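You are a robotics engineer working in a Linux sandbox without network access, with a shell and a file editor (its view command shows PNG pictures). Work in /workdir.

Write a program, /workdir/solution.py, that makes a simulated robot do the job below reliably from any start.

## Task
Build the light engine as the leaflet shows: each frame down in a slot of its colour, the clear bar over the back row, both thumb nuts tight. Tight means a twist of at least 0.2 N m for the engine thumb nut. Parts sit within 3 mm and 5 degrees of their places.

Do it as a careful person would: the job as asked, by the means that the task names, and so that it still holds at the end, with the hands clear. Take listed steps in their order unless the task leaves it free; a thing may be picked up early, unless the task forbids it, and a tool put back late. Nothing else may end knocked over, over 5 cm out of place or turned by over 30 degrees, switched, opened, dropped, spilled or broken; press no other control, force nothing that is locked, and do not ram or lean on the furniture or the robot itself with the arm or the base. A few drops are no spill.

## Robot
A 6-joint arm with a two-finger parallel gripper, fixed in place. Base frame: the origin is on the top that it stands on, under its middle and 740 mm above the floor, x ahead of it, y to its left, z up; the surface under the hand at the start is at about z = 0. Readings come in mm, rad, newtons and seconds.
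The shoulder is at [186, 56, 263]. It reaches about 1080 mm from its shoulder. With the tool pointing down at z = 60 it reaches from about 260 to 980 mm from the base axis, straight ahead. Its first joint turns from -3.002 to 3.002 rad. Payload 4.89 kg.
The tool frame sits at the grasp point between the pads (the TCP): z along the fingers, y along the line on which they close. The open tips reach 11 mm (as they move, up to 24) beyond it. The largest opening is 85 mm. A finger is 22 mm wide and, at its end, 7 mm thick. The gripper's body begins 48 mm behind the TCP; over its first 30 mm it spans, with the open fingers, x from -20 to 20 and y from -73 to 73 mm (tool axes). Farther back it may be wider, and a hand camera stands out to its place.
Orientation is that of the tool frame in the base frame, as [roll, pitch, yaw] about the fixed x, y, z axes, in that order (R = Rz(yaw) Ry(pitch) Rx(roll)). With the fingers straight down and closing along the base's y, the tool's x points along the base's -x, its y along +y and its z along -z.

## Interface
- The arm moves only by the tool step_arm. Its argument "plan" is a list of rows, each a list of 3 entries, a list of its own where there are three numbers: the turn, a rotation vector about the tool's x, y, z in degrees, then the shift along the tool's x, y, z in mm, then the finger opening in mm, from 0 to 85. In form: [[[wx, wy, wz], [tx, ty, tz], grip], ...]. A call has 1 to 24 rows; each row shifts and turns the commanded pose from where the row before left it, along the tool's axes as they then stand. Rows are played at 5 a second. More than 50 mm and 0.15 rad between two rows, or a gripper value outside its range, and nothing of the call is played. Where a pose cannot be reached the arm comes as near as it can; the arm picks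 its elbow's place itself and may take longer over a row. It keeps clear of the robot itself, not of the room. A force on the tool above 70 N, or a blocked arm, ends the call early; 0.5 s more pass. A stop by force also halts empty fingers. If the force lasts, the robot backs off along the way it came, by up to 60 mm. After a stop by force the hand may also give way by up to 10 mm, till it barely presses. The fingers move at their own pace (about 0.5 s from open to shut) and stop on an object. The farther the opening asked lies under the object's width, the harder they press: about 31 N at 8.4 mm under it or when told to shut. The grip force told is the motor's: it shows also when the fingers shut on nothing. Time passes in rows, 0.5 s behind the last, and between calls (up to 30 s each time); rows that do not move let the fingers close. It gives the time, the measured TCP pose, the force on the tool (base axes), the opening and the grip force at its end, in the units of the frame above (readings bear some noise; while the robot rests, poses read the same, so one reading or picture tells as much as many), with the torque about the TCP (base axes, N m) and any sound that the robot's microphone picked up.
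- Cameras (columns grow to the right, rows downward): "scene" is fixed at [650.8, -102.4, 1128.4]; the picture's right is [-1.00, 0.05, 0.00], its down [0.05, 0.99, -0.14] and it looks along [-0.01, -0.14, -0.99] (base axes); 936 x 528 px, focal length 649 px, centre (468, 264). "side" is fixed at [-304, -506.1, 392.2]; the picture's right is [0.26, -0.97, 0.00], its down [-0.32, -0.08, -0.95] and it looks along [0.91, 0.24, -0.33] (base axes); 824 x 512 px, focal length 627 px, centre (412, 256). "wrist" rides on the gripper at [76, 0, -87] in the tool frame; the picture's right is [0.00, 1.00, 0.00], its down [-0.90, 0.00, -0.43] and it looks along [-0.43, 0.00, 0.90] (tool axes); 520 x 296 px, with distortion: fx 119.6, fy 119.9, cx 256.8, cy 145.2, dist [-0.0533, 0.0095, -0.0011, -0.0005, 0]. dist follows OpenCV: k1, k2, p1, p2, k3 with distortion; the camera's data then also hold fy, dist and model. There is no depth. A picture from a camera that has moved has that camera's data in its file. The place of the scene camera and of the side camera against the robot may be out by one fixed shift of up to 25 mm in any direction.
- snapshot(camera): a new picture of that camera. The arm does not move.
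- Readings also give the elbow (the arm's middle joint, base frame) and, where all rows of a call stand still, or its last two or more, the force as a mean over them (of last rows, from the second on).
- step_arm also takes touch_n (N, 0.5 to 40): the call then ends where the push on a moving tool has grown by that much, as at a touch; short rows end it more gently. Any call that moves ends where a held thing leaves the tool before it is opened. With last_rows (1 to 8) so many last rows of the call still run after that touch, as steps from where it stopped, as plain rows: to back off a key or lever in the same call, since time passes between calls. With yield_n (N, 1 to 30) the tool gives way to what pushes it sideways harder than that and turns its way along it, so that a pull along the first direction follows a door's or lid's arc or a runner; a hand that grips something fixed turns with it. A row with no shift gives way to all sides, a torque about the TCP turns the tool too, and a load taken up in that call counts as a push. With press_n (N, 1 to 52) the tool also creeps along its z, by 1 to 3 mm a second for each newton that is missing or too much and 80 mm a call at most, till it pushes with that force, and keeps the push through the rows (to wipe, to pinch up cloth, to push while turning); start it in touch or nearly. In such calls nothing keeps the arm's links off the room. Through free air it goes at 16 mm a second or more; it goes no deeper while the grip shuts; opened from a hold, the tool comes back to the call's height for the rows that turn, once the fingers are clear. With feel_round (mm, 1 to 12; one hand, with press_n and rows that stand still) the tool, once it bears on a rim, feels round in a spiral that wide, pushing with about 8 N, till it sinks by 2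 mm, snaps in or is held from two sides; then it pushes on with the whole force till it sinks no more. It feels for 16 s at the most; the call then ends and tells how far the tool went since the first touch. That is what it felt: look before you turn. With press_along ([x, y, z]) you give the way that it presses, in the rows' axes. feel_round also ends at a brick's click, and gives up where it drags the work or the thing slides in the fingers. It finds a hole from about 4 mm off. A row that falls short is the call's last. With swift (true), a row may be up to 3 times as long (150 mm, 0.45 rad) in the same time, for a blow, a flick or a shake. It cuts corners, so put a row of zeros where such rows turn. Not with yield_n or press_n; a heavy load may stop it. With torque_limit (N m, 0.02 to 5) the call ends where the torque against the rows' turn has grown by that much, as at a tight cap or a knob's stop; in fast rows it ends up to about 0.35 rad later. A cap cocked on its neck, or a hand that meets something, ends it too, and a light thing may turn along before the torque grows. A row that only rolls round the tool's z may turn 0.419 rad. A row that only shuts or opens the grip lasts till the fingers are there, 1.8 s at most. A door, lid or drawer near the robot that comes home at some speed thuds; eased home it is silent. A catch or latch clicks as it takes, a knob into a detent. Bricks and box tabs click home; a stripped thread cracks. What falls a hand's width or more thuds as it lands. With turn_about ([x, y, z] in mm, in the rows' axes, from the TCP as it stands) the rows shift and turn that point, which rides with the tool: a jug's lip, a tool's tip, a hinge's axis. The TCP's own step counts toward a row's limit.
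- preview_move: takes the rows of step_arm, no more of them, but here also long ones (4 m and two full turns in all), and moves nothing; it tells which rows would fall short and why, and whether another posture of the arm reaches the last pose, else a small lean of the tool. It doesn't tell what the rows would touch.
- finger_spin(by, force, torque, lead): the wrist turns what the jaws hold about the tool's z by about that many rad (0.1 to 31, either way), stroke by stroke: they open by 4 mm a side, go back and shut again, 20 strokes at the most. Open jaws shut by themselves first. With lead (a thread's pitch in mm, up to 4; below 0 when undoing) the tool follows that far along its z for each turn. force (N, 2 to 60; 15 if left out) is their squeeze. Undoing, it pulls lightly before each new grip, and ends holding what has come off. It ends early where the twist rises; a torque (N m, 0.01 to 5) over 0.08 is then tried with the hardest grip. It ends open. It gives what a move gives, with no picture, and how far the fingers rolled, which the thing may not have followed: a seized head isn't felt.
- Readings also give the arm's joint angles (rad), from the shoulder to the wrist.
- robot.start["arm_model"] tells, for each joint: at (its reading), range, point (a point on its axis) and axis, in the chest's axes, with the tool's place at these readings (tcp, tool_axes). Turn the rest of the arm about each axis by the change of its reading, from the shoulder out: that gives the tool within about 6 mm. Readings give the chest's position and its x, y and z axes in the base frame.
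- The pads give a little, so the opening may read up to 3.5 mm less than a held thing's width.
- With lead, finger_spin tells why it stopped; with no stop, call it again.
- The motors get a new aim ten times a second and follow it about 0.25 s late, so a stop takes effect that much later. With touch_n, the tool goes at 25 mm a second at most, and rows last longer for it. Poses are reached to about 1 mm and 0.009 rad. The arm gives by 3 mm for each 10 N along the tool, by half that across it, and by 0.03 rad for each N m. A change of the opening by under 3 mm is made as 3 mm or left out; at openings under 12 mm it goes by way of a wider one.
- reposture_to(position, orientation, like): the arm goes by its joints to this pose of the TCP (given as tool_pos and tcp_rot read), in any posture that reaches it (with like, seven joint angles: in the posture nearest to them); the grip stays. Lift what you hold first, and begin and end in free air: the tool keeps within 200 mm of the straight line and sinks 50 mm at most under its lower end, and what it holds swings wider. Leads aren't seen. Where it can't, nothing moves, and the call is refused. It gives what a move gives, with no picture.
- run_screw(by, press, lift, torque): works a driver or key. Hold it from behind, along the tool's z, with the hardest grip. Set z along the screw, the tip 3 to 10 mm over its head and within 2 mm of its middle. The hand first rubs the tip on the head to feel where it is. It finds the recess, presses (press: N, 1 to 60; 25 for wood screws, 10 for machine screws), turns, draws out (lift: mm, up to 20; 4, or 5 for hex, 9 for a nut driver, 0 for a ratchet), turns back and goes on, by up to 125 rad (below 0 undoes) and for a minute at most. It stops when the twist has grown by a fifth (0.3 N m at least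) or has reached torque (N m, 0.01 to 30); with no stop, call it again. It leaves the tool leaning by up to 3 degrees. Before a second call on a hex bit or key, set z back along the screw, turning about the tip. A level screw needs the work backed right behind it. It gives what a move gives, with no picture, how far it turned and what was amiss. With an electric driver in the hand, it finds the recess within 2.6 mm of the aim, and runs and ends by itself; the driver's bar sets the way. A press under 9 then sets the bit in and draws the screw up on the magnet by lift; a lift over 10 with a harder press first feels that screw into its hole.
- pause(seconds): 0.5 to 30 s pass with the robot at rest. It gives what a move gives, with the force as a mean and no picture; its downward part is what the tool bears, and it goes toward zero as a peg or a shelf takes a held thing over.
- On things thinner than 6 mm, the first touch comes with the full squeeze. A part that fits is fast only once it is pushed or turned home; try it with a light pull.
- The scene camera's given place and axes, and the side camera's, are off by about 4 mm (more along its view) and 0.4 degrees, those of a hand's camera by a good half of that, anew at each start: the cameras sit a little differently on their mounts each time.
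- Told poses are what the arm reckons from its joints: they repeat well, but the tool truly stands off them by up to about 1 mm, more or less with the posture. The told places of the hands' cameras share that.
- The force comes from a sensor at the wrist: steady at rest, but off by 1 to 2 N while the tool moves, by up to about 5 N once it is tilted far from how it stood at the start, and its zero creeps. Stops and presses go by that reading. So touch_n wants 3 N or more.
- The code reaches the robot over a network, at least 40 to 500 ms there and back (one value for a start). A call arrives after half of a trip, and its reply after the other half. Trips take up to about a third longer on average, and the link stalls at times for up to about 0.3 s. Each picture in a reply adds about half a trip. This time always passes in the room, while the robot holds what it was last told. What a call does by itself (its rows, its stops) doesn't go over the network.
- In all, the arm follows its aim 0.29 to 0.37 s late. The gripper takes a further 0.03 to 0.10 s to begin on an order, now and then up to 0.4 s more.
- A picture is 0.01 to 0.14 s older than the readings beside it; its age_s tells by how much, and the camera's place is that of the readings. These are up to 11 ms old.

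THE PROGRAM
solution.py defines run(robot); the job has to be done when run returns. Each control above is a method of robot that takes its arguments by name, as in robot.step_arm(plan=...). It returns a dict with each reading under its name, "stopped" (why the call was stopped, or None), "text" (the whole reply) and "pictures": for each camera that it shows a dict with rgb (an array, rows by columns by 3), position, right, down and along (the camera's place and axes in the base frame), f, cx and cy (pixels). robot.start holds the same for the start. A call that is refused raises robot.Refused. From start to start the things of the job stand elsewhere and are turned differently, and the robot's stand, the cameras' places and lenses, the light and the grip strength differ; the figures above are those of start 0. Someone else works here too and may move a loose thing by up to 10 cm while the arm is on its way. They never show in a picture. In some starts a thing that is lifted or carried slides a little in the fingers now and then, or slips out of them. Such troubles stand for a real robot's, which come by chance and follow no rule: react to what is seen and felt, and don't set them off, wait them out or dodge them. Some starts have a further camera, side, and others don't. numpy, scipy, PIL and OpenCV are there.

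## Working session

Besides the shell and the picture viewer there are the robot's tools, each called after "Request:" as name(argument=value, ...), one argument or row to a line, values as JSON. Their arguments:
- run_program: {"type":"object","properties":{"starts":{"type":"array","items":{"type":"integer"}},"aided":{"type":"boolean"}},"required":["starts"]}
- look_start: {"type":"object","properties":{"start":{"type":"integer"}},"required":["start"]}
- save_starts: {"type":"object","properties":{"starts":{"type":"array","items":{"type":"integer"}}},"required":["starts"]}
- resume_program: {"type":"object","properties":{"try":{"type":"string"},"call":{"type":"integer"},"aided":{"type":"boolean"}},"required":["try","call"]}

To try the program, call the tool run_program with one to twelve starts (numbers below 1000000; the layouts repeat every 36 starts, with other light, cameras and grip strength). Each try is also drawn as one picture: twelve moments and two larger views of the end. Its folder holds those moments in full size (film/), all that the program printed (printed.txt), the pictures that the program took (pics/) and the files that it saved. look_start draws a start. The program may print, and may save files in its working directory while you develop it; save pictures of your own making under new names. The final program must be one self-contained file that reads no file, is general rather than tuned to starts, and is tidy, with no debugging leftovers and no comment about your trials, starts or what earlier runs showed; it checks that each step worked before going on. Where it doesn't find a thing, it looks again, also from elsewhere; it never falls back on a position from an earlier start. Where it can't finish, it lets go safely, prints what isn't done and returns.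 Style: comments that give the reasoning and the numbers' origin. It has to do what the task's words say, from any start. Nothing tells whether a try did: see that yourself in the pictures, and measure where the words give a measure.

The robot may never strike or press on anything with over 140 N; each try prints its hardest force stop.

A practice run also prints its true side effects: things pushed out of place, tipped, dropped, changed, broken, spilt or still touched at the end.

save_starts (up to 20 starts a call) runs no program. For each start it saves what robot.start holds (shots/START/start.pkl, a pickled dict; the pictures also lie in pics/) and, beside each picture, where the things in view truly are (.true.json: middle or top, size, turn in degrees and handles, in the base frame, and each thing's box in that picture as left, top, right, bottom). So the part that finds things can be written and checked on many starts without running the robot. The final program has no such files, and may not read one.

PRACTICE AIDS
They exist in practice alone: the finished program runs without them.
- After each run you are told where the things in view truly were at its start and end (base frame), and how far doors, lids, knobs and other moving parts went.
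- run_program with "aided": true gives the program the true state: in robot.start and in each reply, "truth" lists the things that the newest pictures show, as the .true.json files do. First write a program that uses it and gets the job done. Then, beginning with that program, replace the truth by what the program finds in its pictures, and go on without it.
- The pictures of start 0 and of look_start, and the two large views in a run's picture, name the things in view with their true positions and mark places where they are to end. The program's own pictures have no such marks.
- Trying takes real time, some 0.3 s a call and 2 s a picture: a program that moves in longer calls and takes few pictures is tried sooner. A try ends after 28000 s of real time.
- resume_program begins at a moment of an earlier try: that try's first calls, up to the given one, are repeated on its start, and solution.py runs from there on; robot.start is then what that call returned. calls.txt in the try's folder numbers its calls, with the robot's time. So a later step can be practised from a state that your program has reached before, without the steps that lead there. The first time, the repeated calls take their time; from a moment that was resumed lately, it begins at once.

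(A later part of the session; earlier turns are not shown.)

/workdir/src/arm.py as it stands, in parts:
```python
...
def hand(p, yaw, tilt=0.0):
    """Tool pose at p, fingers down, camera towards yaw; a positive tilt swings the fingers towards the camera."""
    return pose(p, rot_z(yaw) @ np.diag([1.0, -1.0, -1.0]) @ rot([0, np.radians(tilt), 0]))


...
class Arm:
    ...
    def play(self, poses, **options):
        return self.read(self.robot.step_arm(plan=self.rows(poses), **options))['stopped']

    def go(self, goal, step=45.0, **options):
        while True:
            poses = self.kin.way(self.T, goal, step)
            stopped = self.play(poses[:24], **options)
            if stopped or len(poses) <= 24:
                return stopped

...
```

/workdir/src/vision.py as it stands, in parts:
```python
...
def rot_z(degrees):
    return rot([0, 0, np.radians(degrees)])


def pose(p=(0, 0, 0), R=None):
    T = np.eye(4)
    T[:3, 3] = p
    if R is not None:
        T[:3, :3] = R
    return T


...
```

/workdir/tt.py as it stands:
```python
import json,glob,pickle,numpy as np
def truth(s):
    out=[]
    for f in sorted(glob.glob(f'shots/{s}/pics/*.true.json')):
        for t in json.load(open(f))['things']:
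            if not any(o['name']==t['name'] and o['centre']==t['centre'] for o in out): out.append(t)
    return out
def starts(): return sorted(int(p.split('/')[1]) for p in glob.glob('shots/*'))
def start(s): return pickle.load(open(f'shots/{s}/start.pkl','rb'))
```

```bash
cd /workdir && cat src/job.py dev.py dl.py mk.py f.sh sv.py sz.py
```

```text
from eyes import *


class Job(Survey):
    def settle(self, part, view):
        """Settles the pose of a part near which the hand hovers; False if it isn't there."""
        world = self.world
        if part.rack:
            rack = part.rack
            load = [p for p in world.parts if p.rack is rack]
            solids = rack.solids + [s for p in load for s in placed(inv(rack.T) @ p.T, p.solids)]
            T, _ = fit([view], world.bodies([rack] + load), solids, rack.T, (3, 3, 0, 0, 0, 1), softs=(2, 1, 0.5))
            shift = T @ inv(rack.T)
            for thing in [rack] + load:
                thing.T = shift @ thing.T
            part.T, matches = fit([view], world.bodies([part]), part.solids, part.T, (1.5, 1.5, 0, 0, 0, 1.5), softs=(0.5, 0, 0))
            return True
        shape = Silhouette(part.solids, [Evidence(view, world.bodies([part]))])
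        T = shape.climb(part.T, (4, 4, 0, 0, 0, 4))
        self.share = shape.share(T)
        if shape.share(T) < 0.6:
            found = spot(view, world, [part], part.middle(), 130 + part.kind.radius, 0.6)
            if not found:
                return False
            T = found[part][1]
        part.T = fit([view], world.bodies([part]), part.solids, T, (4, 4, 0, 0, 0, 6))[0]
        return True, self.share, part.T

    def hover(self, stance, part):
        """The pose above a stance from which the hand looks and goes down."""
        return self.planner.raised(lifted(stance.T, LIFT), hand_boxes(stance.opening), CRUISE)

    def descend(self, goal, step, touch):
        d = goal[:3, 3] - self.arm.T[:3, 3]
        return self.arm.shift(d, max(step, np.linalg.norm(d) / 23), touch_n=touch)

    def pick(self, part, move):
        arm, stance = self.arm, move.pick
        above = lifted(stance.T, max(LIFT, arm.T[2, 3] - stance.T[2, 3]))
        if arm.opening != stance.opening:
            arm.grip(stance.opening)
        if not self.travel(above) or arm.trim(above) or self.descend(stance.T, 4, 5) or arm.trim(stance.T, touch_n=5):
            self.retreat()
            return False
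        arm.grip(0)
        if abs(arm.width - move.width + 1) > 3.5:
            arm.grip(stance.opening)
            self.retreat()
            return False
        # The pads have centred and squared the part; only along their faces does it lie as it stood.
        self.held, self.G = part, nudged(move.G, offset(stance.T, arm.T) * (1, 0, 1, 0, 1, 0))
        part.T = part.rack = None
        arm.play([lifted(arm.T, dz) for dz in (4, 8, 14, 22, 33, LIFT)])
        return self.holds(move)

    def holds(self, move):
        return abs(self.arm.width - move.width + 1) < 3.5

    def retreat(self):
        self.arm.shift((0, 0, LIFT), 15)

    def aim(self, seat):
        """A look at the seat and at the part in the hand; gives the tool pose that seats it."""
        world, part, view = self.world, self.held, self.view()
        fitted = [s for p in world.parts if p.fitted for s in placed(inv(world.engine.T) @ p.T, p.solids)]
        others = world.bodies([world.engine] + [p for p in world.parts if p.fitted])
        load = self.arm.T @ inv(self.G)
        engine, _ = fit([view], others + [(load, part.solids)], world.engine.solids + fitted, world.engine.T, (1, 1, 0.3, 0, 0, 0.15), softs=(0.5, 0))
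        load, _ = fit([view], others + [(engine, world.engine.solids + fitted)], part.solids, load, (1.5, 0.3, 3, 0.3, 4, 0.5), self.arm.T)
        self.seen = offset(world.engine.T, engine), offset(inv(self.G), inv(self.arm.T) @ load), offset(self.arm.T, load @ self.G)
        return engine @ seat @ self.G

    def insert(self, move, seat):
        arm, part, world = self.arm, self.held, self.world
        seat = inv(world.engine.T) @ move.place.T @ inv(move.G)
        entry = part.kind.entry
        above = self.planner.raised(lifted(move.place.T, entry + 10), self.body(), CRUISE)
        if not self.travel(above) or not self.holds(move):
            return False
        for dx, dy in ((0, 0), (1.5, 0), (-1.5, 0), (0, 1.5), (0, -1.5)):
            goal = self.aim(seat) @ pose((dx, dy, 0))
            over = lifted(goal, entry + 6)
            arm.play([lifted(goal, arm.T[2, 3] - goal[2, 3])])
            if self.descend(over, 5, 6) or arm.trim(over, touch_n=6):
                pass
            for _ in range(4):
                z = arm.T[2, 3]
                self.descend(pose((*arm.T[:2, 3], goal[2, 3] - 3)), 1.5, 8)
                if arm.T[2, 3] - goal[2, 3] < 1 or z - arm.T[2, 3] < 0.3 or not self.holds(move):
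                    break
            if not self.holds(move):
                return False
            if arm.T[2, 3] - goal[2, 3] < 0.4 * entry:
                arm.grip(move.place.opening)
                self.held, part.T, part.fitted = None, world.engine.T @ seat, True
                self.retreat()
                return True
            arm.shift((0, 0, entry + 12 + goal[2, 3] - arm.T[2, 3]), 5)
        return False

    def tighten(self, nut):
        arm = self.arm
        p = nut.T[:3, 3]
        yaws = sorted(range(0, 360, 30), key=lambda yaw: abs(self.kin.to_wrist(hand(p, yaw))[5]))
        T = hand((p[0], p[1], p[2] + 9 + tip(25)), yaws[0])
        arm.grip(40)
        self.travel(lifted(T, 30)), arm.trim(lifted(T, 30))
        self.descend(T, 3, 5)
        for _ in range(8):
            reply = arm.read(self.robot.finger_spin(by=12.5, force=15, lead=1.0, torque=0.3))
            if reply['stopped']:
                break
        arm.opening = 40
        nut.T = lifted(nut.T, -6.5)
        self.retreat()

    def fit_part(self, kind, seat):
        world = self.world
        for attempt in range(3):
            parts = [p for p in world.parts if p.kind is kind and not p.fitted and p.T is not None]
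            if not parts:
                return False
            part = parts[0]
            goals = [world.engine.T @ seat]
            move = self.planner.transfer(part, goals, self.arm.T, True)
            if move is None:
                return False
            self.arm.opening = move.pick.opening
            self.travel(self.hover(move.pick, part))
            view = self.view()
            balance(view, world)
            if not self.settle(part, view):
                continue
            move = self.planner.transfer(part, goals, self.arm.T, True)
            if move and self.pick(part, move) and self.insert(move, seat):
                self.view()
                if kind.name == 'nutx':
                    self.tighten(part)
                return True
            if self.held:
                self.held = None
                self.arm.grip(40)
                self.view()
                p = self.arm.T[:3, 3].copy()
                self.view('scene')
                for yaw in self.yaws_from(yaw_of(self.arm.T), 3):
                    self.look(p, 110, [yaw, yaw + 30, yaw - 30])
                self.look(world.engine.T[:3, 3] + (0, 200, 0), 250, self.yaws_from(0, 4))
                self.view('scene')
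                return False
        return False

    def build(self):
        self.survey()
        for kind, seat in self.world.steps:
            print(kind.name, self.fit_part(kind, seat))
        self.look(self.world.engine.T[:3, 3], 130, self.yaws_from(0, 4))


def run(robot):
    Job(robot).build()
# ---- development only: tracing and saved pictures ----
import pickle, time as _time, os as _os
np.set_printoptions(suppress=True, precision=1, linewidth=220)
_N = [0]
_LOG = open('log.txt', 'w')
def _say(*a):
    print(*a, file=_LOG, flush=True)
def _p(T):
    if T is None: return 'None'
    return '(%.1f %.1f %.1f y%.1f u%.1f)' % (*T[:3, 3], yaw_of(T), np.degrees(np.arccos(np.clip(abs(T[2, 2]), 0, 1))))
def _fmt(x):
    if isinstance(x, np.ndarray) and x.shape == (4, 4): return _p(x)
    if isinstance(x, np.ndarray) and x.size < 10: return str(x)
    if isinstance(x, Thing): return '<%s %s>' % (x.name, _p(x.T))
    if isinstance(x, Kind): return x.name
    if isinstance(x, Move): return 'Move(w%.0f %s o%.0f -> %s o%.0f %s)' % (x.width, _p(x.pick.T), x.pick.opening, _p(x.place.T), x.place.opening, x.final)
    if isinstance(x, (list, tuple)): return '[' + ' '.join(_fmt(y) for y in x[:16]) + ']'
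    if isinstance(x, dict): return '{' + ' '.join('%s:%s' % (_fmt(k), _fmt(v)) for k, v in x.items()) + '}'
    if isinstance(x, (float, np.floating)): return '%.2f' % x
    if isinstance(x, (bool, int, str, np.bool_, type(None))): return str(x)
    return type(x).__name__
_D = [0]
def _trace(owner, name):
    f = owner[name] if isinstance(owner, dict) else getattr(owner, name)
    def g(*a, **k):
        _say('  ' * _D[0] + '>', name, ' '.join(_fmt(x) for x in a if not isinstance(x, (Rig, World, Planner))))
        _D[0] += 1; t = _time.process_time()
        try: r = f(*a, **k)
        finally: _D[0] -= 1
        _say('  ' * _D[0] + '<', name, _fmt(r), '[%.1fs]' % (_time.process_time() - t))
        return r
    if isinstance(owner, dict): owner[name] = g
    else: setattr(owner, name, g)
class _Spy:
    def __init__(s, robot): s._r = robot; s.start = robot.start; s.Refused = robot.Refused; s.n = 0
    def __getattr__(s, name):
        f = getattr(s._r, name)
        def g(**k):
            s.n += 1
            r = f(**k); s.last = r
            if name == 'preview_move':
                _say('  ' * _D[0] + '#%d preview' % s.n, r['text'][:150].replace('\n', ' ')); return r
            if name != 'snapshot':
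                extra = {a: b for a, b in k.items() if a != 'plan'}
                _say('  ' * _D[0] + '#%d %s %s rows%d t%.0f' % (s.n, name[:4], extra or '', len(k.get('plan', [])), r['time']), _p(tool_pose(r)), 'F', np.array(r['ft_force']), 'w%.1f' % r['width'],
                     ('STOP ' + r['stopped'][:70]) if r['stopped'] else '', r.get('fingers rolled', ''), r.get('sound', '') or r.get('sounds', ''))
            return r
        return g
def state_of(job):
    w = job.world
    return dict(engine=w.engine.T, leaflet=w.leaflet.T, racks=[r.T for r in w.racks], bench=w.bench, mount=job.mount, fixed=job.fixed,
                parts=[{**{k: v for k, v in p.__dict__.items() if k not in ('kind', 'solids', 'rack')}, 'rack': w.racks.index(p.rack) if p.rack else None} for p in w.parts],
                held=w.parts.index(job.held) if job.held else None, G=job.G, T=job.arm.T, width=job.arm.width, opening=job.arm.opening)
_view = Rig.view
def _view_saved(self, camera='wrist'):
    v = _view(self, camera); _N[0] += 1
    _os.makedirs('views', exist_ok=True)
    pickle.dump(dict(picture=dict(self.robot.last['pictures'][camera]), camera=camera, state=state_of(self), call=self.robot.n), open('view%03d.pkl' % _N[0], 'wb'))
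    _say('  ' * _D[0] + '#%d VIEW %d %s' % (self.robot.n, _N[0], camera))
    return v
Rig.view = _view_saved
for _c in (Survey, Job):
    for _n, _f in list(vars(_c).items()):
        if callable(_f) and _n not in ('holds', 'descend', 'hover', 'retreat', '__init__'): _trace(_c, _n)
_trace(Planner, 'transfer'); _trace(globals(), 'spot')
_aim = Job.aim
def _aim2(self, *a):
    r = _aim(self, *a)
    if hasattr(self, 'seen'): _say('  ' * _D[0] + 'SEEN', *[d * [1, 1, 1, 57.3, 57.3, 57.3] for d in self.seen[::2]])
    return r
Job.aim = _aim2
_run = run
def run(robot):
    pickle.dump({k: v for k, v in robot.start.items() if k not in ('pictures', 'truth')}, open('start.pkl', 'wb'))
    _run(_Spy(robot))
import sys,glob,pickle,time; sys.path.insert(0,'/workdir/src')
from job import *
from mont import mont
cv2.setNumThreads(1)
np.set_printoptions(suppress=True,precision=2,linewidth=200)
DEG=np.array([1,1,1,57.3,57.3,57.3])
def rundir(r): return glob.glob('/workdir/runs/%03d_*'%r)[0] if isinstance(r,int) else '/workdir/runs/%03d_start%s'%(int(r.split('.')[0]),r.split('.')[1])
class Fake:
    def snapshot(s,camera): return {'pictures':{camera:s.picture}}
def restore(j,st):
    w=j.world;w.engine.T=st['engine'];w.leaflet.T=st['leaflet'];w.bench=st['bench'];j.mount=st['mount'];j.fixed=st['fixed']
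    for r,T in zip(w.racks,st['racks']): r.T=T
    for p,d in zip(w.parts,st['parts']):
        p.__dict__.update(d);p.rack=None if d['rack'] is None else w.racks[d['rack']]
    j.held=None if st['held'] is None else w.parts[st['held']];j.G=st['G'];j.arm.T=st['T'];j.arm.width=st['width'];j.arm.opening=st['opening']
def raw(r,n): return pickle.load(open(rundir(r)+'/view%03d.pkl'%n,'rb'))
def load(r,n,j=None):
    d=raw(r,n)
    if j is None:
        f=Fake();f.start=pickle.load(open(rundir(r)+'/start.pkl','rb'));j=Job(f)
    restore(j,d['state']);j.robot.picture=d['picture']
    return j,j.view(d['camera'])
def P(T): return 'None' if T is None else '(%.1f %.1f %.1f y%.1f u%.1f)' % (*T[:3, 3], yaw_of(T), np.degrees(np.arccos(np.clip(abs(T[2, 2]), 0, 1))))
def draw(v,bodies,k=3,win=None,edges=True):
    win=win or whole(v);x0,y0,x1,y1=win
    im=cv2.resize(np.clip(v.rgb[y0:y1,x0:x1],0,255).astype(np.uint8),None,fx=k,fy=k,interpolation=cv2.INTER_CUBIC)
    if edges:
        lab=render(v,bodies,win,k)[0];e=np.zeros(lab.shape,bool);e[1:]|=lab[1:]!=lab[:-1];e[:,1:]|=lab[:,1:]!=lab[:,:-1]
        im[e]=(im[e]*0.4+np.array((255,0,255))*0.6)
        m=cv2.resize(v.valid[y0:y1,x0:x1],None,fx=k,fy=k,interpolation=cv2.INTER_NEAREST)==0;im[m]=im[m]//2+np.array((0,0,60),np.uint8)
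    return im[:,:,::-1].copy()
import sys,re
files=['src/%s.py'%n for n in 'vision arm models world sight plan eyes job'.split()]+sys.argv[1:]
out=[re.sub(r'^from (vision|arm|models|world|sight|plan|eyes|job) import \*\n','',open(f).read(),flags=re.M).strip('\n') for f in files]
open('solution.py','w').write('\n\n\n'.join(out)+'\n')
f () 
{ 
    awk -v n="$2" -v k="$3" '/> fit_part/{on=($3==n && ++c==k)} on' runs/021_start$1/log.txt | grep -vE "transfer|spot|aim " | sed 's/  */ /g; s/stopped in row//; s/the force on the tool changed.*/TOUCH/; s/{.touch_n.: \(.\)}/T\1/' | cut -c1-150 | sed -n "$4";
    echo
}
from dl import *
r=sys.argv[1];ims=[]
e='-e' in sys.argv
for n in [int(a) for a in sys.argv[2:] if a!='-e']:
    j,v=load(r,n);b=j.world.bodies([j.world.stand])+([(j.arm.T@inv(j.G),j.held.solids)] if j.held else [])
    im=draw(v,b,2,edges=e);ims.append(cv2.resize(im,(1040,592)))
mont(ims,'v/a.png',2,0.9)
from dl import *
# sz.py run x y z halfsize views...
r=sys.argv[1];p=np.array(sys.argv[2:5],float);h=float(sys.argv[5]);ims=[]
for n in map(int,sys.argv[6:]):
    j,v=load(r,n);win=v.window(pose(p),[Solid('a',pose(),(2*h,2*h,h))],2)
    s=max(win[2]-win[0],win[3]-win[1]);c=np.array(win).reshape(2,2).mean(0)
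    ims.append(cv2.resize(cv2.getRectSubPix(np.clip(v.rgb,0,255),(int(s),int(s)),tuple(c)).astype(np.uint8)[:,:,::-1],(400,400),interpolation=cv2.INTER_CUBIC))
mont(ims,sys.argv[0] and __import__('os').environ.get('OUT','v/a.png'),min(4,len(ims)),1)
```

View /workdir/start0/pics/000_scene.png

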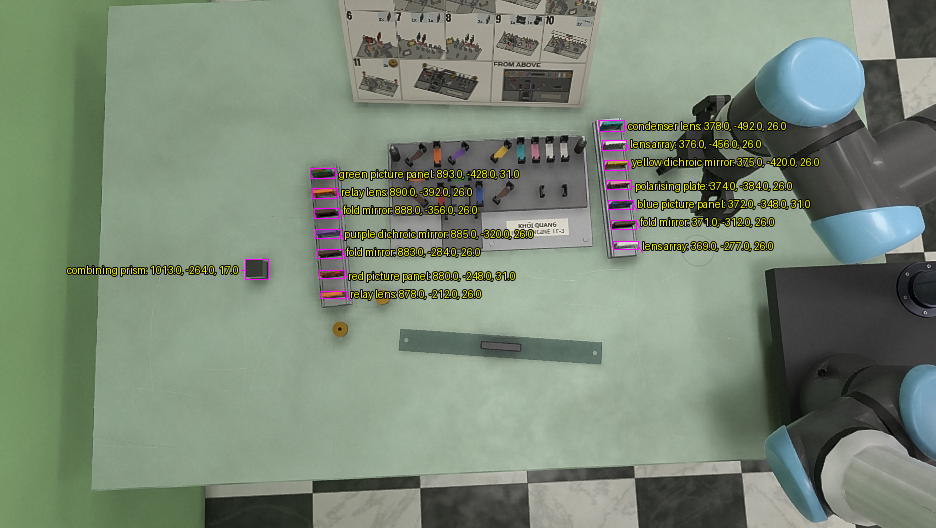

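```bash
cd /workdir && ls runs runs/021_start3 | head -60; cat t18.py; cat t17.py; ls lay | head; head -80 runs/021_start3/log.txt | cut -c1-200
```

```text
runs:
003_start12
004_start12
005_start12
006_start12
007_start12
008_start12
009_start12
010_start12
011_start12
012_start12
013_start12
014_start12
015_start12
016_start12
017_start48
018_start7
019_start7
020_start7
021_start0
021_start12
021_start14
021_start25
021_start3
021_start9

runs/021_start3:
calls.txt
film
film.png
log.txt
pics
printed.txt
solution.py
start.pkl
view001.pkl
view002.pkl
view003.pkl
view004.pkl
view005.pkl
view006.pkl
view007.pkl
view008.pkl
view009.pkl
view010.pkl
view011.pkl
view012.pkl
view013.pkl
view014.pkl
view015.pkl
view016.pkl
view017.pkl
view018.pkl
view019.pkl
view020.pkl
view021.pkl
view022.pkl
view023.pkl
view024.pkl
view025.pkl
import sys; sys.path.insert(0,'src')
from plan import *
from arm import *
from tt import *
import time, multiprocessing as mp
np.set_printoptions(suppress=True,precision=1,linewidth=200)
ORDER={-1:'green orange brown purple brown red orange'.split(),1:'teal white yellow pink blue brown white'.split()}
W=World()
def load(s):
    L=pickle.load(open('lay/%d.pkl'%s,'rb'))
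    W.engine.T=L['engine'];W.leaflet.T=L['leaflet']
    for p,T in zip(W.parts,L['parts']): p.T=T
    for r,T in zip(W.racks,L['racks']):
        r.T=T
        if T is None: continue
        l=inv(W.engine.T)@T
        if l[1,1]<0: r.T=T=T@HALF_TURN[1]
        for c,P in zip(ORDER[int(np.sign(l[0,3]))],POCKETS[::-1]):
            p=[p for p in W.parts if p.name==c and p.T is None]
            if p: p[0].T=T@P
    return W
def one(s):
    W=load(s);S=start(s);k=Kinematics(S);P=Planner(W,k);now=tool_pose(S);out=[];t0=time.time()
    for p,(kind,seat) in zip(W.parts,W.steps):
        if p.T is None: out.append(kind.name[:3]+':?'); continue
        t=time.time();m=P.transfer(p,[W.engine.T@seat],now,True)
        if m is None: out.append('%s:NONE(r%.0f,%.0f %.0fs)'%(kind.name[:3],np.hypot(*(p.T[:2,3]-k.base[:2])),np.hypot(*((W.engine.T@seat)[:2,3]-k.base[:2])),time.time()-t))
        else:
            now=m.place.T
            body=Boxes([(pose(),hand_shape(m.width)),(inv(m.G),kind.solids)])
            r=P.route(lifted(m.pick.T,LIFT),lifted(m.place.T,LIFT),body,P.obstacles([p]))
            if tilt_of(now)>1 or m.pick.cost+m.place.cost>1.5 or r is None or len(sys.argv)==2: out.append('%s:t%.0f w%.0f o%.0f/%.0f c%.1f/%.1f z%.0f %s'%(kind.name[:3],tilt_of(now),m.width,m.pick.opening,m.place.opening,m.pick.cost,m.place.cost,m.G[2,3]-tip(m.width),'NOROUTE' if r is None else ''))
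        p.T=W.engine.T@seat
    print(s,'%.0fs'%(time.time()-t0),' | '.join(out),flush=True)
if __name__=='__main__':
    ss=[int(a) for a in sys.argv[1:]] or starts()
    with mp.Pool(2) as p: p.map(one,ss,1)
import sys; sys.path.insert(0,'src')
from sight import *
from arm import *
from tt import *
from mont import mont
import time, multiprocessing as mp
cv2.setNumThreads(1)
np.set_printoptions(suppress=True,precision=1,linewidth=200)
def draw(v,bodies):
    lab=render(v,bodies,whole(v),1)[0]>0
    im=np.clip(v.rgb,0,255).astype(np.uint8); im[v.valid==0]//=3
    im[lab!=cv2.erode(lab.astype(np.uint8),np.ones((3,3)))]=(255,0,0)
    return im[:,:,::-1].copy()
def one(s):
    t0=time.time()
    S=start(s);v=View(S['pictures']['scene']);W=World();k=Kinematics(S)
    mask_robot(v,W,k,tool_pose(S),85,8)
    c=ray_point(v,v.c,0)
    sc,E=find_engine(v,flat(c[0],c[1]),400,range(0,360,4))
    E,_=fit([v],[],W.engine.solids,E,(20,20,0,0,0,5),softs=(3,3,2,1))
    W.engine.T=E; E2,_=fit([v],[],W.engine.solids,E,(20,20,20,.5,.5,.5),v.T,(2,1,.5,.5)); v.T=E@inv(E2)@v.T
    t1=time.time()
    balance(v,W)
    L=W.leaflet.T=find_leaflet(v,W); ls=L is not None; L=E if L is None else L
    t2=time.time()
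    F=spot(v,W,W.racks+[p for p in W.parts if p.name not in PAINT])
    for t,(sh,T) in F.items(): t.T=T
    t3=time.time()
    l=inv(E)@L
    cols=[]
    for r in W.racks:
        if r.T is None: continue
        sol=r.solids+[Solid('f%d'%i if q.paint=='white' else q.paint,P@q.T,2*q.half) for i,P in enumerate(POCKETS) for q in frame_shape('white')]
        r.T,M=fit([v],W.bodies([r]),sol,r.T,(5,5,0,0,0,3))
        c=[colour_of(M[0],0,'f%d'%i) for i in range(7)]
        cols.append(' '.join('%s%.2f'%(colour_name(a)[0][:3],colour_name(a)[1]) if b>10 else '-' for a,b in c))
        pickle.dump(c,open('/tmp/col_%d_%d.pkl'%(s,len(cols)),'wb'))
    pickle.dump(dict(engine=W.engine.T,leaflet=W.leaflet.T,racks=[r.T for r in W.racks],parts=[p.T for p in W.parts]),open('lay/%d.pkl'%s,'wb'))
    out='%d eng %.2f leaf %.2f %s %.0f | '%(s,sc,ls,l[:2,3],yaw_of(l))+' '.join('%s %.2f'%(t.name,f[0]) for t,f in F.items())
    for t in truth(s):
        for n in ('prism','zoom lens'):
            if n in t['name']:
                p=[p for p in W.parts if p.name==n.split()[-1]][0]
                if p.T is not None: out+=' | %s %.0f'%(p.T[:2,3]-t['centre'][:2],(yaw_of(p.T)-t['yaw']+45)%90-45 if n=='prism' else (yaw_of(p.T)-t['yaw']+180)%360-180)
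    print(out,cols,'t %.1f %.1f %.1f'%(t1-t0,t2-t1,t3-t2),flush=True)
    return draw(v,W.bodies([W.stand]))
if __name__=='__main__':
    ss=[int(a) for a in sys.argv[1:]] or starts()
    with mp.Pool(2) as p: ims=p.map(one,ss,1)
    for i in range(0,len(ss),12): mont(ims[i:i+12],'v/a%d.png'%(i//12),3,0.7,labels=ss[i:i+12])
0.pkl
1.pkl
10.pkl
11.pkl
12.pkl
13.pkl
14.pkl
15.pkl
16.pkl
17.pkl
> build 
  > survey 
    > find_engine_in_scene 
      #1 VIEW 1 scene
    < find_engine_in_scene View [1.5s]
    > align View
    < align None [0.6s]
    > calibrate 
      #2 step  rows5 t5 (546.2 -279.1 129.7 y180.0 u0.0) F [ 0.2 -0.2 -0.1] w85.2   
      #3 VIEW 2 wrist
      #4 step  rows12 t9 (546.3 -278.9 129.8 y89.9 u0.2) F [-0.2  0.2  0.8] w85.2   
      #5 VIEW 3 wrist
      #6 step  rows23 t15 (546.0 -278.4 129.3 y-89.7 u0.2) F [0.  0.1 0. ] w85.2   
      #7 VIEW 4 wrist
      #8 step  rows24 t21 (546.2 -278.8 129.7 y79.2 u0.0) F [-0.5  0.   0.5] w85.2   
      #9 step  rows10 t24 (546.4 -279.0 129.4 y0.0 u0.1) F [0.  0.1 0.5] w85.2   
      #10 VIEW 5 wrist
    < calibrate [[ 2.1  0.5  0.2 -0.1  0.1  0. ] (548.8 -270.1 -0.0 y0.0 u0.0) 4.11] [6.6s]
    > align View
    < align None [0.7s]
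    > note View
      > spot View [<rack None> <rack None> <prism None> <fan None> <lens None> <bar None> <nut None> <nut None>] None inf
      < spot {<rack None>:[0.94 (779.7 -280.8 0.0 y0.0 u0.0)] <prism None>:[0.92 (183.7 -284.0 0.0 y-2.0 u0.0)] <nut None>:[0.92 (142.5 -361.4 0.0 y0.0 u0.0)] <fan None>:[0.90 (922.5 -498.5 0.0 y46.0 
    < note None [1.7s]
    > read_rack <rack (779.7 -280.8 0.0 y0.0 u0.0)>
      #11 step  rows6 t35 (779.8 -279.4 110.4 y35.3 u0.2) F [-0.5 -0.2  0. ] w85.2   
      #12 VIEW 6 wrist
      #13 step  rows23 t41 (779.4 -281.4 110.8 y-145.2 u0.2) F [0.2 0.3 0.6] w85.2   
      #14 VIEW 7 wrist
      > spot View [<rack (779.7 -280.8 0.0 y0.0 u0.0)>] [ 779.7 -280.8    0. ] 150 0.50
      < spot {<rack (779.7 -280.8 0.0 y0.0 u0.0)>:[0.88 (777.6 -281.4 0.0 y0.0 u0.0)]} [0.1s]
    < read_rack [[144.5 151.7 140. ] [57.5 50.1 42.8] [51.6 58.3 77.8] [150.2 107.  114.4] [139.3 120.1  41.8] [141.6 149.6 136.9] [ 52.  115.9 110.9]] [1.2s]
    > read_rack <rack (284.6 -268.5 0.0 y-5.0 u0.0)>
      #15 step  rows15 t47 (284.1 -268.0 109.2 y-149.9 u0.4) F [ 0.3 -0.3  0.7] w85.2   
      #16 VIEW 8 wrist
      #17 step  rows23 t53 (284.4 -268.4 109.3 y29.8 u0.4) F [-0.3 -0.1  0.1] w85.2   
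      #18 VIEW 9 wrist
      > spot View [<rack (284.6 -268.5 0.0 y-5.0 u0.0)>] [ 284.6 -268.5    0. ] 150 0.50
      < spot {<rack (284.6 -268.5 0.0 y-5.0 u0.0)>:[0.87 (284.9 -268.6 0.0 y-5.0 u0.0)]} [0.1s]
    < read_rack [[139.8  86.3  54.9] [106.8  56.9  45.3] [67.8 57.6 48.2] [ 89.8  67.  118.3] [68.7 58.7 48.3] [165.3  95.7  51.1] [50.1 77.8 42.8]] [1.3s]
  < survey None [14.5s]
  > fit_part prism (-52.0 0.0 12.0 y0.0 u0.0)
    > transfer <prism (183.7 -284.0 0.0 y-2.0 u0.0)> [(496.8 -270.1 12.0 y0.0 u0.0)] (284.4 -268.4 109.3 y29.8 u0.4) True
    < transfer Move(w30 (183.7 -284.0 35.6 y-2.0 u0.0) o44 -> (496.8 -270.1 47.6 y0.0 u0.0) o44 True) [2.6s]
    #19 step  rows4 t58 (183.2 -284.0 82.4 y-2.1 u0.2) F [ 0.1 -0.2  0.1] w44.5   
    #20 VIEW 10 wrist
    > settle <prism (183.7 -284.0 0.0 y-2.0 u0.0)> View
    < settle [True 0.95 (183.4 -283.3 0.0 y2.1 u0.0)] [0.1s]
    > transfer <prism (183.4 -283.3 0.0 y2.1 u0.0)> [(496.8 -270.1 12.0 y0.0 u0.0)] (183.2 -284.0 82.4 y-2.1 u0.2) True
    < transfer Move(w30 (183.4 -283.3 35.6 y2.1 u0.0) o44 -> (496.8 -270.1 47.6 y90.0 u0.0) o44 True) [2.3s]
    > pick <prism (183.4 -283.3 0.0 y2.1 u0.0)> Move(w30 (183.4 -283.3 35.6 y2.1 u0.0) o44 -> (496.8 -270.1 47.6 y90.0 u0.0) o44 True)
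      #21 step  rows1 t62 (182.9 -282.8 82.5 y2.0 u0.4) F [ 0.4 -0.1  0.3] w44.5   
      #22 step {'touch_n': 5} rows12 t66 (184.0 -283.1 36.5 y2.2 u0.3) F [0.  0.3 0.5] w44.5   
      #23 step {'touch_n': 5} rows1 t67 (183.0 -283.7 36.2 y2.2 u0.3) F [0.1 0.2 0. ] w44.5   
      #24 step  rows1 t69 (183.1 -283.6 36.2 y2.2 u0.4) F [ 0.  -0.1  0.1] w30.0   
      #25 step  rows6 t71 (182.9 -282.6 81.3 y2.2 u0.4) F [ 0.   0.  -1.2] w30.0   
    < pick True [0.0s]
    > insert Move(w30 (183.4 -283.3 35.6 y2.1 u0.0) o44 -> (496.8 -270.1 47.6 y90.0 u0.0) o44 True) (-52.0 0.0 12.0 y0.0 u0.0)
      #26 step  rows1 t72 (182.7 -283.0 111.2 y2.2 u0.1) F [ 0.1 -0.3 -1.4] w30.0   
      #27 step  rows14 t76 (497.0 -269.7 110.5 y90.1 u0.1) F [-0.3 -0.5 -0.6] w30.0   
      #28 step  rows1 t77 (496.8 -270.4 96.2 y90.0 u0.2) F [ 0.1  0.1 -0.8] w30.0   
      > aim (-52.0 0.0 12.0 y90.0 u0.0)
        #29 VIEW 11 wrist
      < aim (496.9 -269.9 48.3 y90.1 u0.4) [0.6s]
      SEEN [0.  0.5 0.1 0.  0.  0. ] [ 0.5  0.  -1.2 -0.   3.5  0. ]
      #30 step  rows1 t79 (496.9 -270.4 96.4 y90.0 u0.2) F [ 0.3 -0.1 -0.9] w30.0   
      #31 step {'touch_n': 6} rows7 t82 (496.8 -270.1 61.7 y90.0 u0.2) F [ 0.5 -0.8 -0.3] w30.0   
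      #32 step {'touch_n': 8} rows11 t85 (496.9 -270.3 48.2 y90.0 u0.3) F [-0.4  0.3  5.6] w30.0   
      #33 step  rows1 t86 (496.8 -270.2 48.1 y90.0 u0.2) F [-0.1 -0.1  0.4] w44.0   
      #34 step  rows4 t88 (496.6 -269.7 90.3 y90.0 u0.3) F [0.  0.  0.2] w44.0   
    < insert True [0.8s]
    #35 VIEW 12 wrist
  < fit_part True [6.0s]
  > fit_part red (-86.0 0.0 12.0 y90.0 u0.0)
    > transfer <red (277.4 -339.7 6.0 y-5.4 u0.0)> [(462.8 -270.1 12.0 y90.0 u0.0)] (496.6 -269.7 90.3 y90.0 u0.3) True
    < transfer Move(w36 (277.4 -339.7 57.0 y84.6 u0.0) o50 -> (462.8 -270.1 63.0 y-180.0 u0.0) o50 True) [0.4s]
    #36 step  rows6 t91 (277.7 -339.2 101.8 y84.8 u0.1) F [ 0.5 -0.2 -0.1] w50.0   
    #37 VIEW 13 wrist
    > settle <red (277.4 -339.7 6.0 y-5.4 u0.0)> View
    < settle True [0.1s]
```

```bash
cd /workdir && cat > /tmp/q.py <<'E'
import re,glob,numpy as np
np.set_printoptions(suppress=True,precision=2,linewidth=200)
A=[]
for f in glob.glob('runs/021_*/log.txt'):
    for l in open(f):
        m=re.search(r'#\d+ step.*? t\d+ \((\S+) (\S+) (\S+) y(\S+) u(\S+)\)',l)
        if m: A.append([float(x) for x in m.groups()])
A=np.array(A);print(len(A))
for k in range(3): print(k,np.histogram((A[:,k]+.55)%1,10,(0,1))[0])
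for q in (0.5,0.5157,0.25,1): print(q,np.abs(np.exp(2j*np.pi*A[:,3]/q).mean()))
E
python3 /tmp/q.py; . ./f.sh; for s in 3 0 14 25; do echo == $s; f $s bar 1 '8,40p' | grep -v "VIEW" | head -22; done
```

```text
1856
0 [193 176 209 188 199 198 186 151 155 201]
1 [180 167 185 178 175 208 176 221 200 166]
2 [164 173 176 175 199 199 189 192 203 186]
0.5 0.0069329612558349015
0.5157 0.04161154302858426
0.25 0.07644679668347953
1 0.1309846417381136
== 3
 #323 step T5 rows14 t611 (619.0 -507.5 30.1 y9.4 u0.5) F [ 0. -0.5 0.7] w27.5 
 #324 step rows1 t612 (619.0 -507.5 30.2 y9.4 u0.5) F [ 0.1 -0.2 1. ] w14.0 
 #325 step rows6 t614 (618.8 -507.2 75.3 y9.4 u0.5) F [-0.6 0.2 -1. ] w14.0 
 < pick True [0.0s]
 > insert Move(w14 (618.7 -507.3 30.3 y9.5 u0.0) o28 -> (548.8 -194.1 82.8 y0.0 u0.0) o28 True) (0.0 76.0 52.5 y0.0 u0.0)
 #326 step rows1 t616 (618.6 -507.0 105.2 y9.4 u0.5) F [-0.3 0.2 -0.6] w14.0 
 #327 step rows12 t619 (548.1 -194.4 111.1 y0.2 u0.1) F [ 0.3 -0.2 -0.7] w14.0 
 SEEN [ 0.1 -0.1 0.2 0. 0. 0.2] [-0. 0.3 3.8 -0.2 -0.3 0.1]
 #329 step rows1 t621 (549.0 -194.1 110.9 y0.2 u0.6) F [-0.2 -0.1 -0.3] w14.0 
 #330 step T6 rows1 t622 (548.9 -194.0 107.8 y0.2 u0.6) F [-0.2 0.2 -0.4] w14.0 
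 #331 step T8 rows19 t627 (549.2 -194.2 82.8 y0.2 u0.6) F [-0.1 0. -0.2] w14.0 STOP  19: TOUCH
 #332 step rows1 t628 (549.1 -194.2 82.7 y0.2 u0.6) F [-0.4 0. 0.4] w28.0 
 #333 step rows4 t630 (549.1 -194.0 127.4 y0.2 u0.6) F [ 0. -0.1 0.2] w28.0 
 < insert True [0.9s]
 < fit_part True [1.3s]

== 0
 #291 step T5 rows14 t657 (594.2 -111.0 29.4 y173.8 u0.1) F [-0.7 0.4 -0.6] w28.1 
 #292 step rows1 t658 (594.2 -111.0 29.4 y173.8 u0.1) F [-0.5 1. 1.3] w14.0 
 #293 step rows6 t661 (594.2 -111.0 74.4 y173.8 u0.1) F [-0.7 0.1 -1.5] w14.0 
 < pick True [0.0s]
 > insert Move(w14 (594.4 -110.8 30.3 y173.7 u0.0) o28 -> (600.3 -455.8 82.8 y-179.8 u0.0) o28 True) (0.0 76.0 52.5 y0.0 u0.0)
 #294 step rows1 t662 (594.0 -111.0 89.3 y173.8 u0.1) F [-0.1 0.4 -1.5] w14.0 
 #295 step rows13 t666 (601.4 -455.6 110.6 y-179.6 u0.2) F [-1.1 0.9 -1.5] w14.0 
 SEEN [ 0.2 -0.2 0.2 0. 0. 0.1] [-0.3 0.5 3.7 -0.3 -0.1 0.3]
 #297 step rows1 t668 (600.7 -455.5 111.4 y-179.6 u0.5) F [-1.1 0.4 -0.9] w14.0 
 #298 step T6 rows1 t670 (599.7 -456.1 105.8 y-179.6 u0.5) F [-0.7 0.3 -0.6] w14.0 
 #299 step T6 rows1 t671 (599.6 -456.0 105.6 y-179.6 u0.4) F [-0.5 0.3 -0.9] w14.0 
 #300 step T8 rows18 t676 (599.7 -456.3 82.0 y-179.7 u0.1) F [-0.5 0.3 -0.3] w14.0 STOP  18: TOUCH
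 #301 step rows1 t678 (599.6 -456.3 81.9 y-179.7 u0.1) F [-0.7 0.5 -0.7] w28.1 
 #302 step rows4 t680 (599.6 -455.9 126.5 y-179.7 u0.1) F [-0.9 0.3 -1.1] w28.1 
 < insert True [0.7s]
 < fit_part True [1.2s]

== 14
 #317 step rows1 t560 (489.0 -391.7 82.3 y-179.4 u0.3) F [ 1.5 -0.2 0.3] w28.2 
 #318 step T5 rows14 t563 (489.7 -392.0 30.8 y-179.4 u0.3) F [ 1.1 -0.8 0. ] w28.2 
 #319 step T5 rows1 t564 (488.1 -392.4 30.8 y-179.4 u0.3) F [ 0.7 -1. 0. ] w28.2 
 #320 step T5 rows1 t565 (490.4 -391.1 30.9 y-179.4 u0.2) F [ 0.5 -1.1 0.2] w28.2 
 #321 step T5 rows1 t566 (488.4 -392.3 31.0 y-179.4 u0.3) F [ 0.7 -1.1 0.3] w28.2 
 #322 step rows1 t567 (488.5 -392.1 31.0 y-179.4 u0.2) F [ 1.2 -1.1 0.4] w14.1 
 #323 step rows6 t569 (488.3 -392.0 75.7 y-179.4 u0.2) F [ 1. -1.1 -0.8] w14.1 
 < pick True [0.0s]
 > insert Move(w14 (489.1 -391.7 30.3 y-179.5 u0.0) o28 -> (499.4 -143.5 82.8 y-179.9 u0.0) o28 True) (0.0 76.0 52.5 y0.0 u0.0)
 #324 step rows2 t570 (488.1 -391.8 106.4 y-179.4 u0.3) F [ 0.5 -0.8 -0.1] w14.1 
 #325 step rows9 t573 (498.7 -143.4 110.2 y-179.5 u0.1) F [ 0.4 -0.9 0. ] w14.1 
 SEEN [ 0.4 0.2 -0.2 0. 0. 0. ] [-1.6 0.2 2. -0.1 -0.9 0.1]
 #327 step rows1 t574 (498.7 -143.8 110.6 y180.0 u0.0) F [ 0.3 -0.8 -0.4] w14.1 
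 #328 step T6 rows1 t575 (499.4 -142.8 107.5 y180.0 u0.0) F [ 0.8 -0.2 -0.7] w14.1 
 #329 step T8 rows19 t578 (499.9 -143.2 100.3 y180.0 u0.1) F [ 1.2 -0.3 -0.9] w14.1 STOP  9: TOUCH
 #330 step T8 rows14 t579 (499.9 -143.2 100.3 y180.0 u0.1) F [ 0.9 -0.6 -0.5] w14.1 STOP  4: TOUCH
 #331 step rows3 t581 (499.5 -142.9 113.3 y180.0 u0.0) F [ 0.6 -1. -1.2] w14.1 
 SEEN [ 0.3 0.2 -0.2 0. 0. 0. ] [-1.8 0.3 2. -0.1 -0.9 0. ]
 #333 step rows1 t582 (498.0 -143.4 114.0 y180.0 u0.0) F [ 0.3 -0.8 -0.2] w14.1 
 #334 step T6 rows2 t583 (496.8 -143.7 107.0 y180.0 u0.0) F [ 0.8 -0.6 -0.1] w14.1 
 #335 step T6 rows1 t584 (498.4 -143.1 107.7 y180.0 u0.1) F [ 0.7 0. -0.2] w14.1 
 #336 step T6 rows1 t585 (497.4 -142.7 107.5 y180.0 u0.0) F [ 0.4 -0.4 -0.5] w14.1 
== 25
 #344 step rows1 t632 (589.0 -167.0 83.6 y171.9 u0.2) F [-0.2 -0.4 0. ] w27.9 
 #345 step rows1 t634 (589.0 -167.1 83.6 y171.9 u0.2) F [-0.3 -0.5 0.3] w27.9 
 #346 step rows1 t635 (587.2 -166.7 83.6 y171.9 u0.2) F [-0.4 -0.7 0.7] w27.6 
 #347 step T5 rows14 t638 (587.7 -167.0 31.0 y171.9 u0.2) F [-0.2 -0.1 1.2] w27.6 
 #348 step rows1 t640 (587.7 -167.0 31.0 y171.9 u0.2) F [-0.1 0. 0.9] w14.1 
 #349 step rows6 t642 (588.3 -167.4 75.8 y171.9 u0.2) F [ 0.2 -0.4 -1.3] w14.1 
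 < pick True [0.0s]
 > insert Move(w14 (588.1 -167.2 30.3 y171.7 u0.0) o28 -> (600.0 -456.0 82.8 y179.8 u0.0) o28 True) (0.0 76.0 52.5 y0.0 u0.0)
 #350 step rows2 t643 (588.5 -167.3 105.6 y171.9 u0.2) F [ 0.5 -0.2 -0.7] w14.1 
 #351 step rows11 t646 (598.7 -456.0 110.8 y179.8 u0.1) F [ 0.4 0.5 -0.5] w14.1 
 SEEN [-0.2 0.1 0.1 -0. 0. 0.2] [ 0.2 0.2 3.4 -0.1 -0.3 0.3]
 #353 step rows1 t648 (600.1 -456.2 111.2 y179.8 u0.1) F [ 0.1 0.7 -0.2] w14.1 
 #354 step T6 rows1 t649 (600.1 -456.2 107.7 y179.8 u0.1) F [ 0.1 0.3 -0.2] w14.1 
 #355 step T8 rows19 t652 (600.3 -456.6 100.6 y179.8 u0.2) F [-1. 0.4 5. ] w14.1 STOP  10: TOUCH
 #356 step T8 rows14 t653 (600.3 -456.6 100.6 y179.8 u0.1) F [ 0.6 -0.7 1.5] w14.1 STOP  4: TOUCH
 #357 step rows3 t655 (600.2 -456.3 114.4 y179.8 u0.1) F [ 0.2 -0.1 -0.8] w14.1 
 SEEN [-0.1 0. 0.2 -0. 0. 0.1] [ 0.2 0.3 4. -0.1 -0.4 0.4]
 #359 step rows1 t657 (598.9 -455.6 113.9 y179.8 u0.1) F [ 0.6 -0.6 -1. ] w14.1 
 #360 step T6 rows2 t658 (598.0 -456.2 108.2 y179.8 u0.1) F [0.4 0.2 0.5] w14.1 
 #361 step T8 rows19 t661 (597.8 -456.3 100.5 y179.8 u0.1) F [ 0. -0.3 1.1] w14.1 STOP  10: TOUCH
 #362 step T8 rows14 t662 (597.8 -456.2 100.4 y179.8 u0.1) F [ 0.3 -0.1 1.5] w14.1 STOP  4: TOUCH
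 #363 step rows3 t664 (597.6 -456.0 113.9 y179.8 u0.1) F [ 0.4 -0.2 -0.8] w14.1 
```

```bash
cd /workdir && sed -n '317,323p;327,336p' runs/021_start14/calls.txt | cut -c1-330; ls runs/021_start14/ | grep -v view
```

```text
317 559.9 s step_arm
318 563.4 s step_arm
319 564.3 s step_arm
320 565.2 s step_arm
321 566.1 s step_arm
322 567.2 s step_arm
323 569.1 s step_arm
327 574.5 s step_arm
328 575.4 s step_arm
329 577.9 s step_arm
330 579.3 s step_arm
331 580.6 s step_arm
332 580.7 s snapshot
333 582.3 s step_arm
334 583.4 s step_arm
335 584.3 s step_arm
336 585.2 s step_arm
calls.txt
film
film.png
log.txt
pics
printed.txt
solution.py
start.pkl
```

```bash
cd /workdir && cat > x10.py <<'E'
import pickle
def run(robot):
    arm=Arm(robot); rng=np.random.default_rng(0); L=[]
    arm.go(hand((499,-250,180),180))
    for k in range(150):
        s=(0.3,1,3)[k%3]
        d=rng.uniform(-s,s,3)*(k%5!=4); a=rng.uniform(-0.5,0.5)*(k%2)
        A=arm.T; goal=pose(A[:3,3]+d,rot_z(a)@A[:3,:3])
        arm.play([goal]); L.append((A,goal,arm.T,arm.reply['joint angles']))
    pickle.dump(L,open('L.pkl','wb'))
    r=robot.preview_move(plan=[[[0,0,0],[0,0,10],85],[[0,0,0],[900,0,0],85]]); print({k:v for k,v in r.items() if k!='pictures'})
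    r=robot.preview_move(plan=[[[0,0,0],[0,0,10],85]]); print({k:v for k,v in r.items() if k!='pictures'})
E
cp solution.py old/baseline_solution.py; cat src/vision.py <(grep -v "^from vision" src/arm.py) x10.py > solution.py
```

```text
(no output)
```

Request:
run_program(
  starts=[14],
)

```text
start 14: the program ran to its end; ended at 138 s after 153 calls; force stops 0; side effects: none; picture: runs/022_start14/film.png
truly, at the start (base frame, mm): relay lens middle [199.0, -374.0, 26.0], turned -11.0 degrees; red picture panel middle [206.0, -338.0, 31.0], turned -11.0 degrees; fold mirror middle [213.0, -303.0, 26.0], turned -11.0 degrees; purple dichroic mirror middle [220.0, -268.0, 26.0], turned -11.0 degrees; fold mirror middle [227.0, -232.0, 26.0], turned -11.0 degrees; relay lens middle [234.0, -197.0, 26.0], turned -11.0 degrees; green picture panel middle [241.0, -162.0, 31.0], turned -11.0 degrees; lens array middle [736.0, -363.0, 26.0], turned -14.0 degrees; fold mirror middle [745.0, -328.0, 26.0], turned -14.0 degrees; blue picture panel middle [754.0, -293.0, 31.0], turned -14.0 degrees; polarising plate middle [762.0, -258.0, 26.0], turned -14.0 degrees; yellow dichroic mirror middle [771.0, -223.0, 26.0], turned -14.0 degrees; lens array middle [780.0, -188.0, 26.0], turned -14.0 degrees; condenser lens middle [789.0, -153.0, 26.0], turned -14.0 degrees; combining prism middle [235.0, -97.0, 17.0], turned -9.0 degrees; flanged zoom lens middle [575.0, -92.0, 24.0], turned 80.0 degrees
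truly, at the end (base frame, mm): relay lens middle [199.0, -374.0, 26.0], turned -11.0 degrees; red picture panel middle [206.0, -338.0, 31.0], turned -11.0 degrees; fold mirror middle [213.0, -303.0, 26.0], turned -11.0 degrees; purple dichroic mirror middle [220.0, -268.0, 26.0], turned -11.0 degrees; fold mirror middle [227.0, -232.0, 26.0], turned -11.0 degrees; relay lens middle [234.0, -197.0, 26.0], turned -11.0 degrees; green picture panel middle [241.0, -162.0, 31.0], turned -11.0 degrees; lens array middle [736.0, -363.0, 26.0], turned -14.0 degrees; fold mirror middle [745.0, -328.0, 26.0], turned -14.0 degrees; blue picture panel middle [754.0, -293.0, 31.0], turned -14.0 degrees; polarising plate middle [762.0, -258.0, 26.0], turned -14.0 degrees; yellow dichroic mirror middle [771.0, -223.0, 26.0], turned -14.0 degrees; lens array middle [780.0, -188.0, 26.0], turned -14.0 degrees; condenser lens middle [789.0, -153.0, 26.0], turned -14.0 degrees; combining prism middle [235.0, -97.0, 17.0], turned -9.0 degrees; flanged zoom lens middle [575.0, -92.0, 24.0], turned 80.0 degrees
{'stopped': None, 'text': "would fall short: row 2 (row 2: the arm would meet the robot's body; short by 361.0 mm and 0.0 rad; no clear posture reaches the last pose from here)", 'would fall short': "row 2 (row 2: the arm would meet the robot's body; short by 361.0 mm and 0.0 rad; no clear posture reaches the last pose from here)"}
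{'stopped': None, 'text': 'every row is in reach', 'every row is in reach': ''}
```

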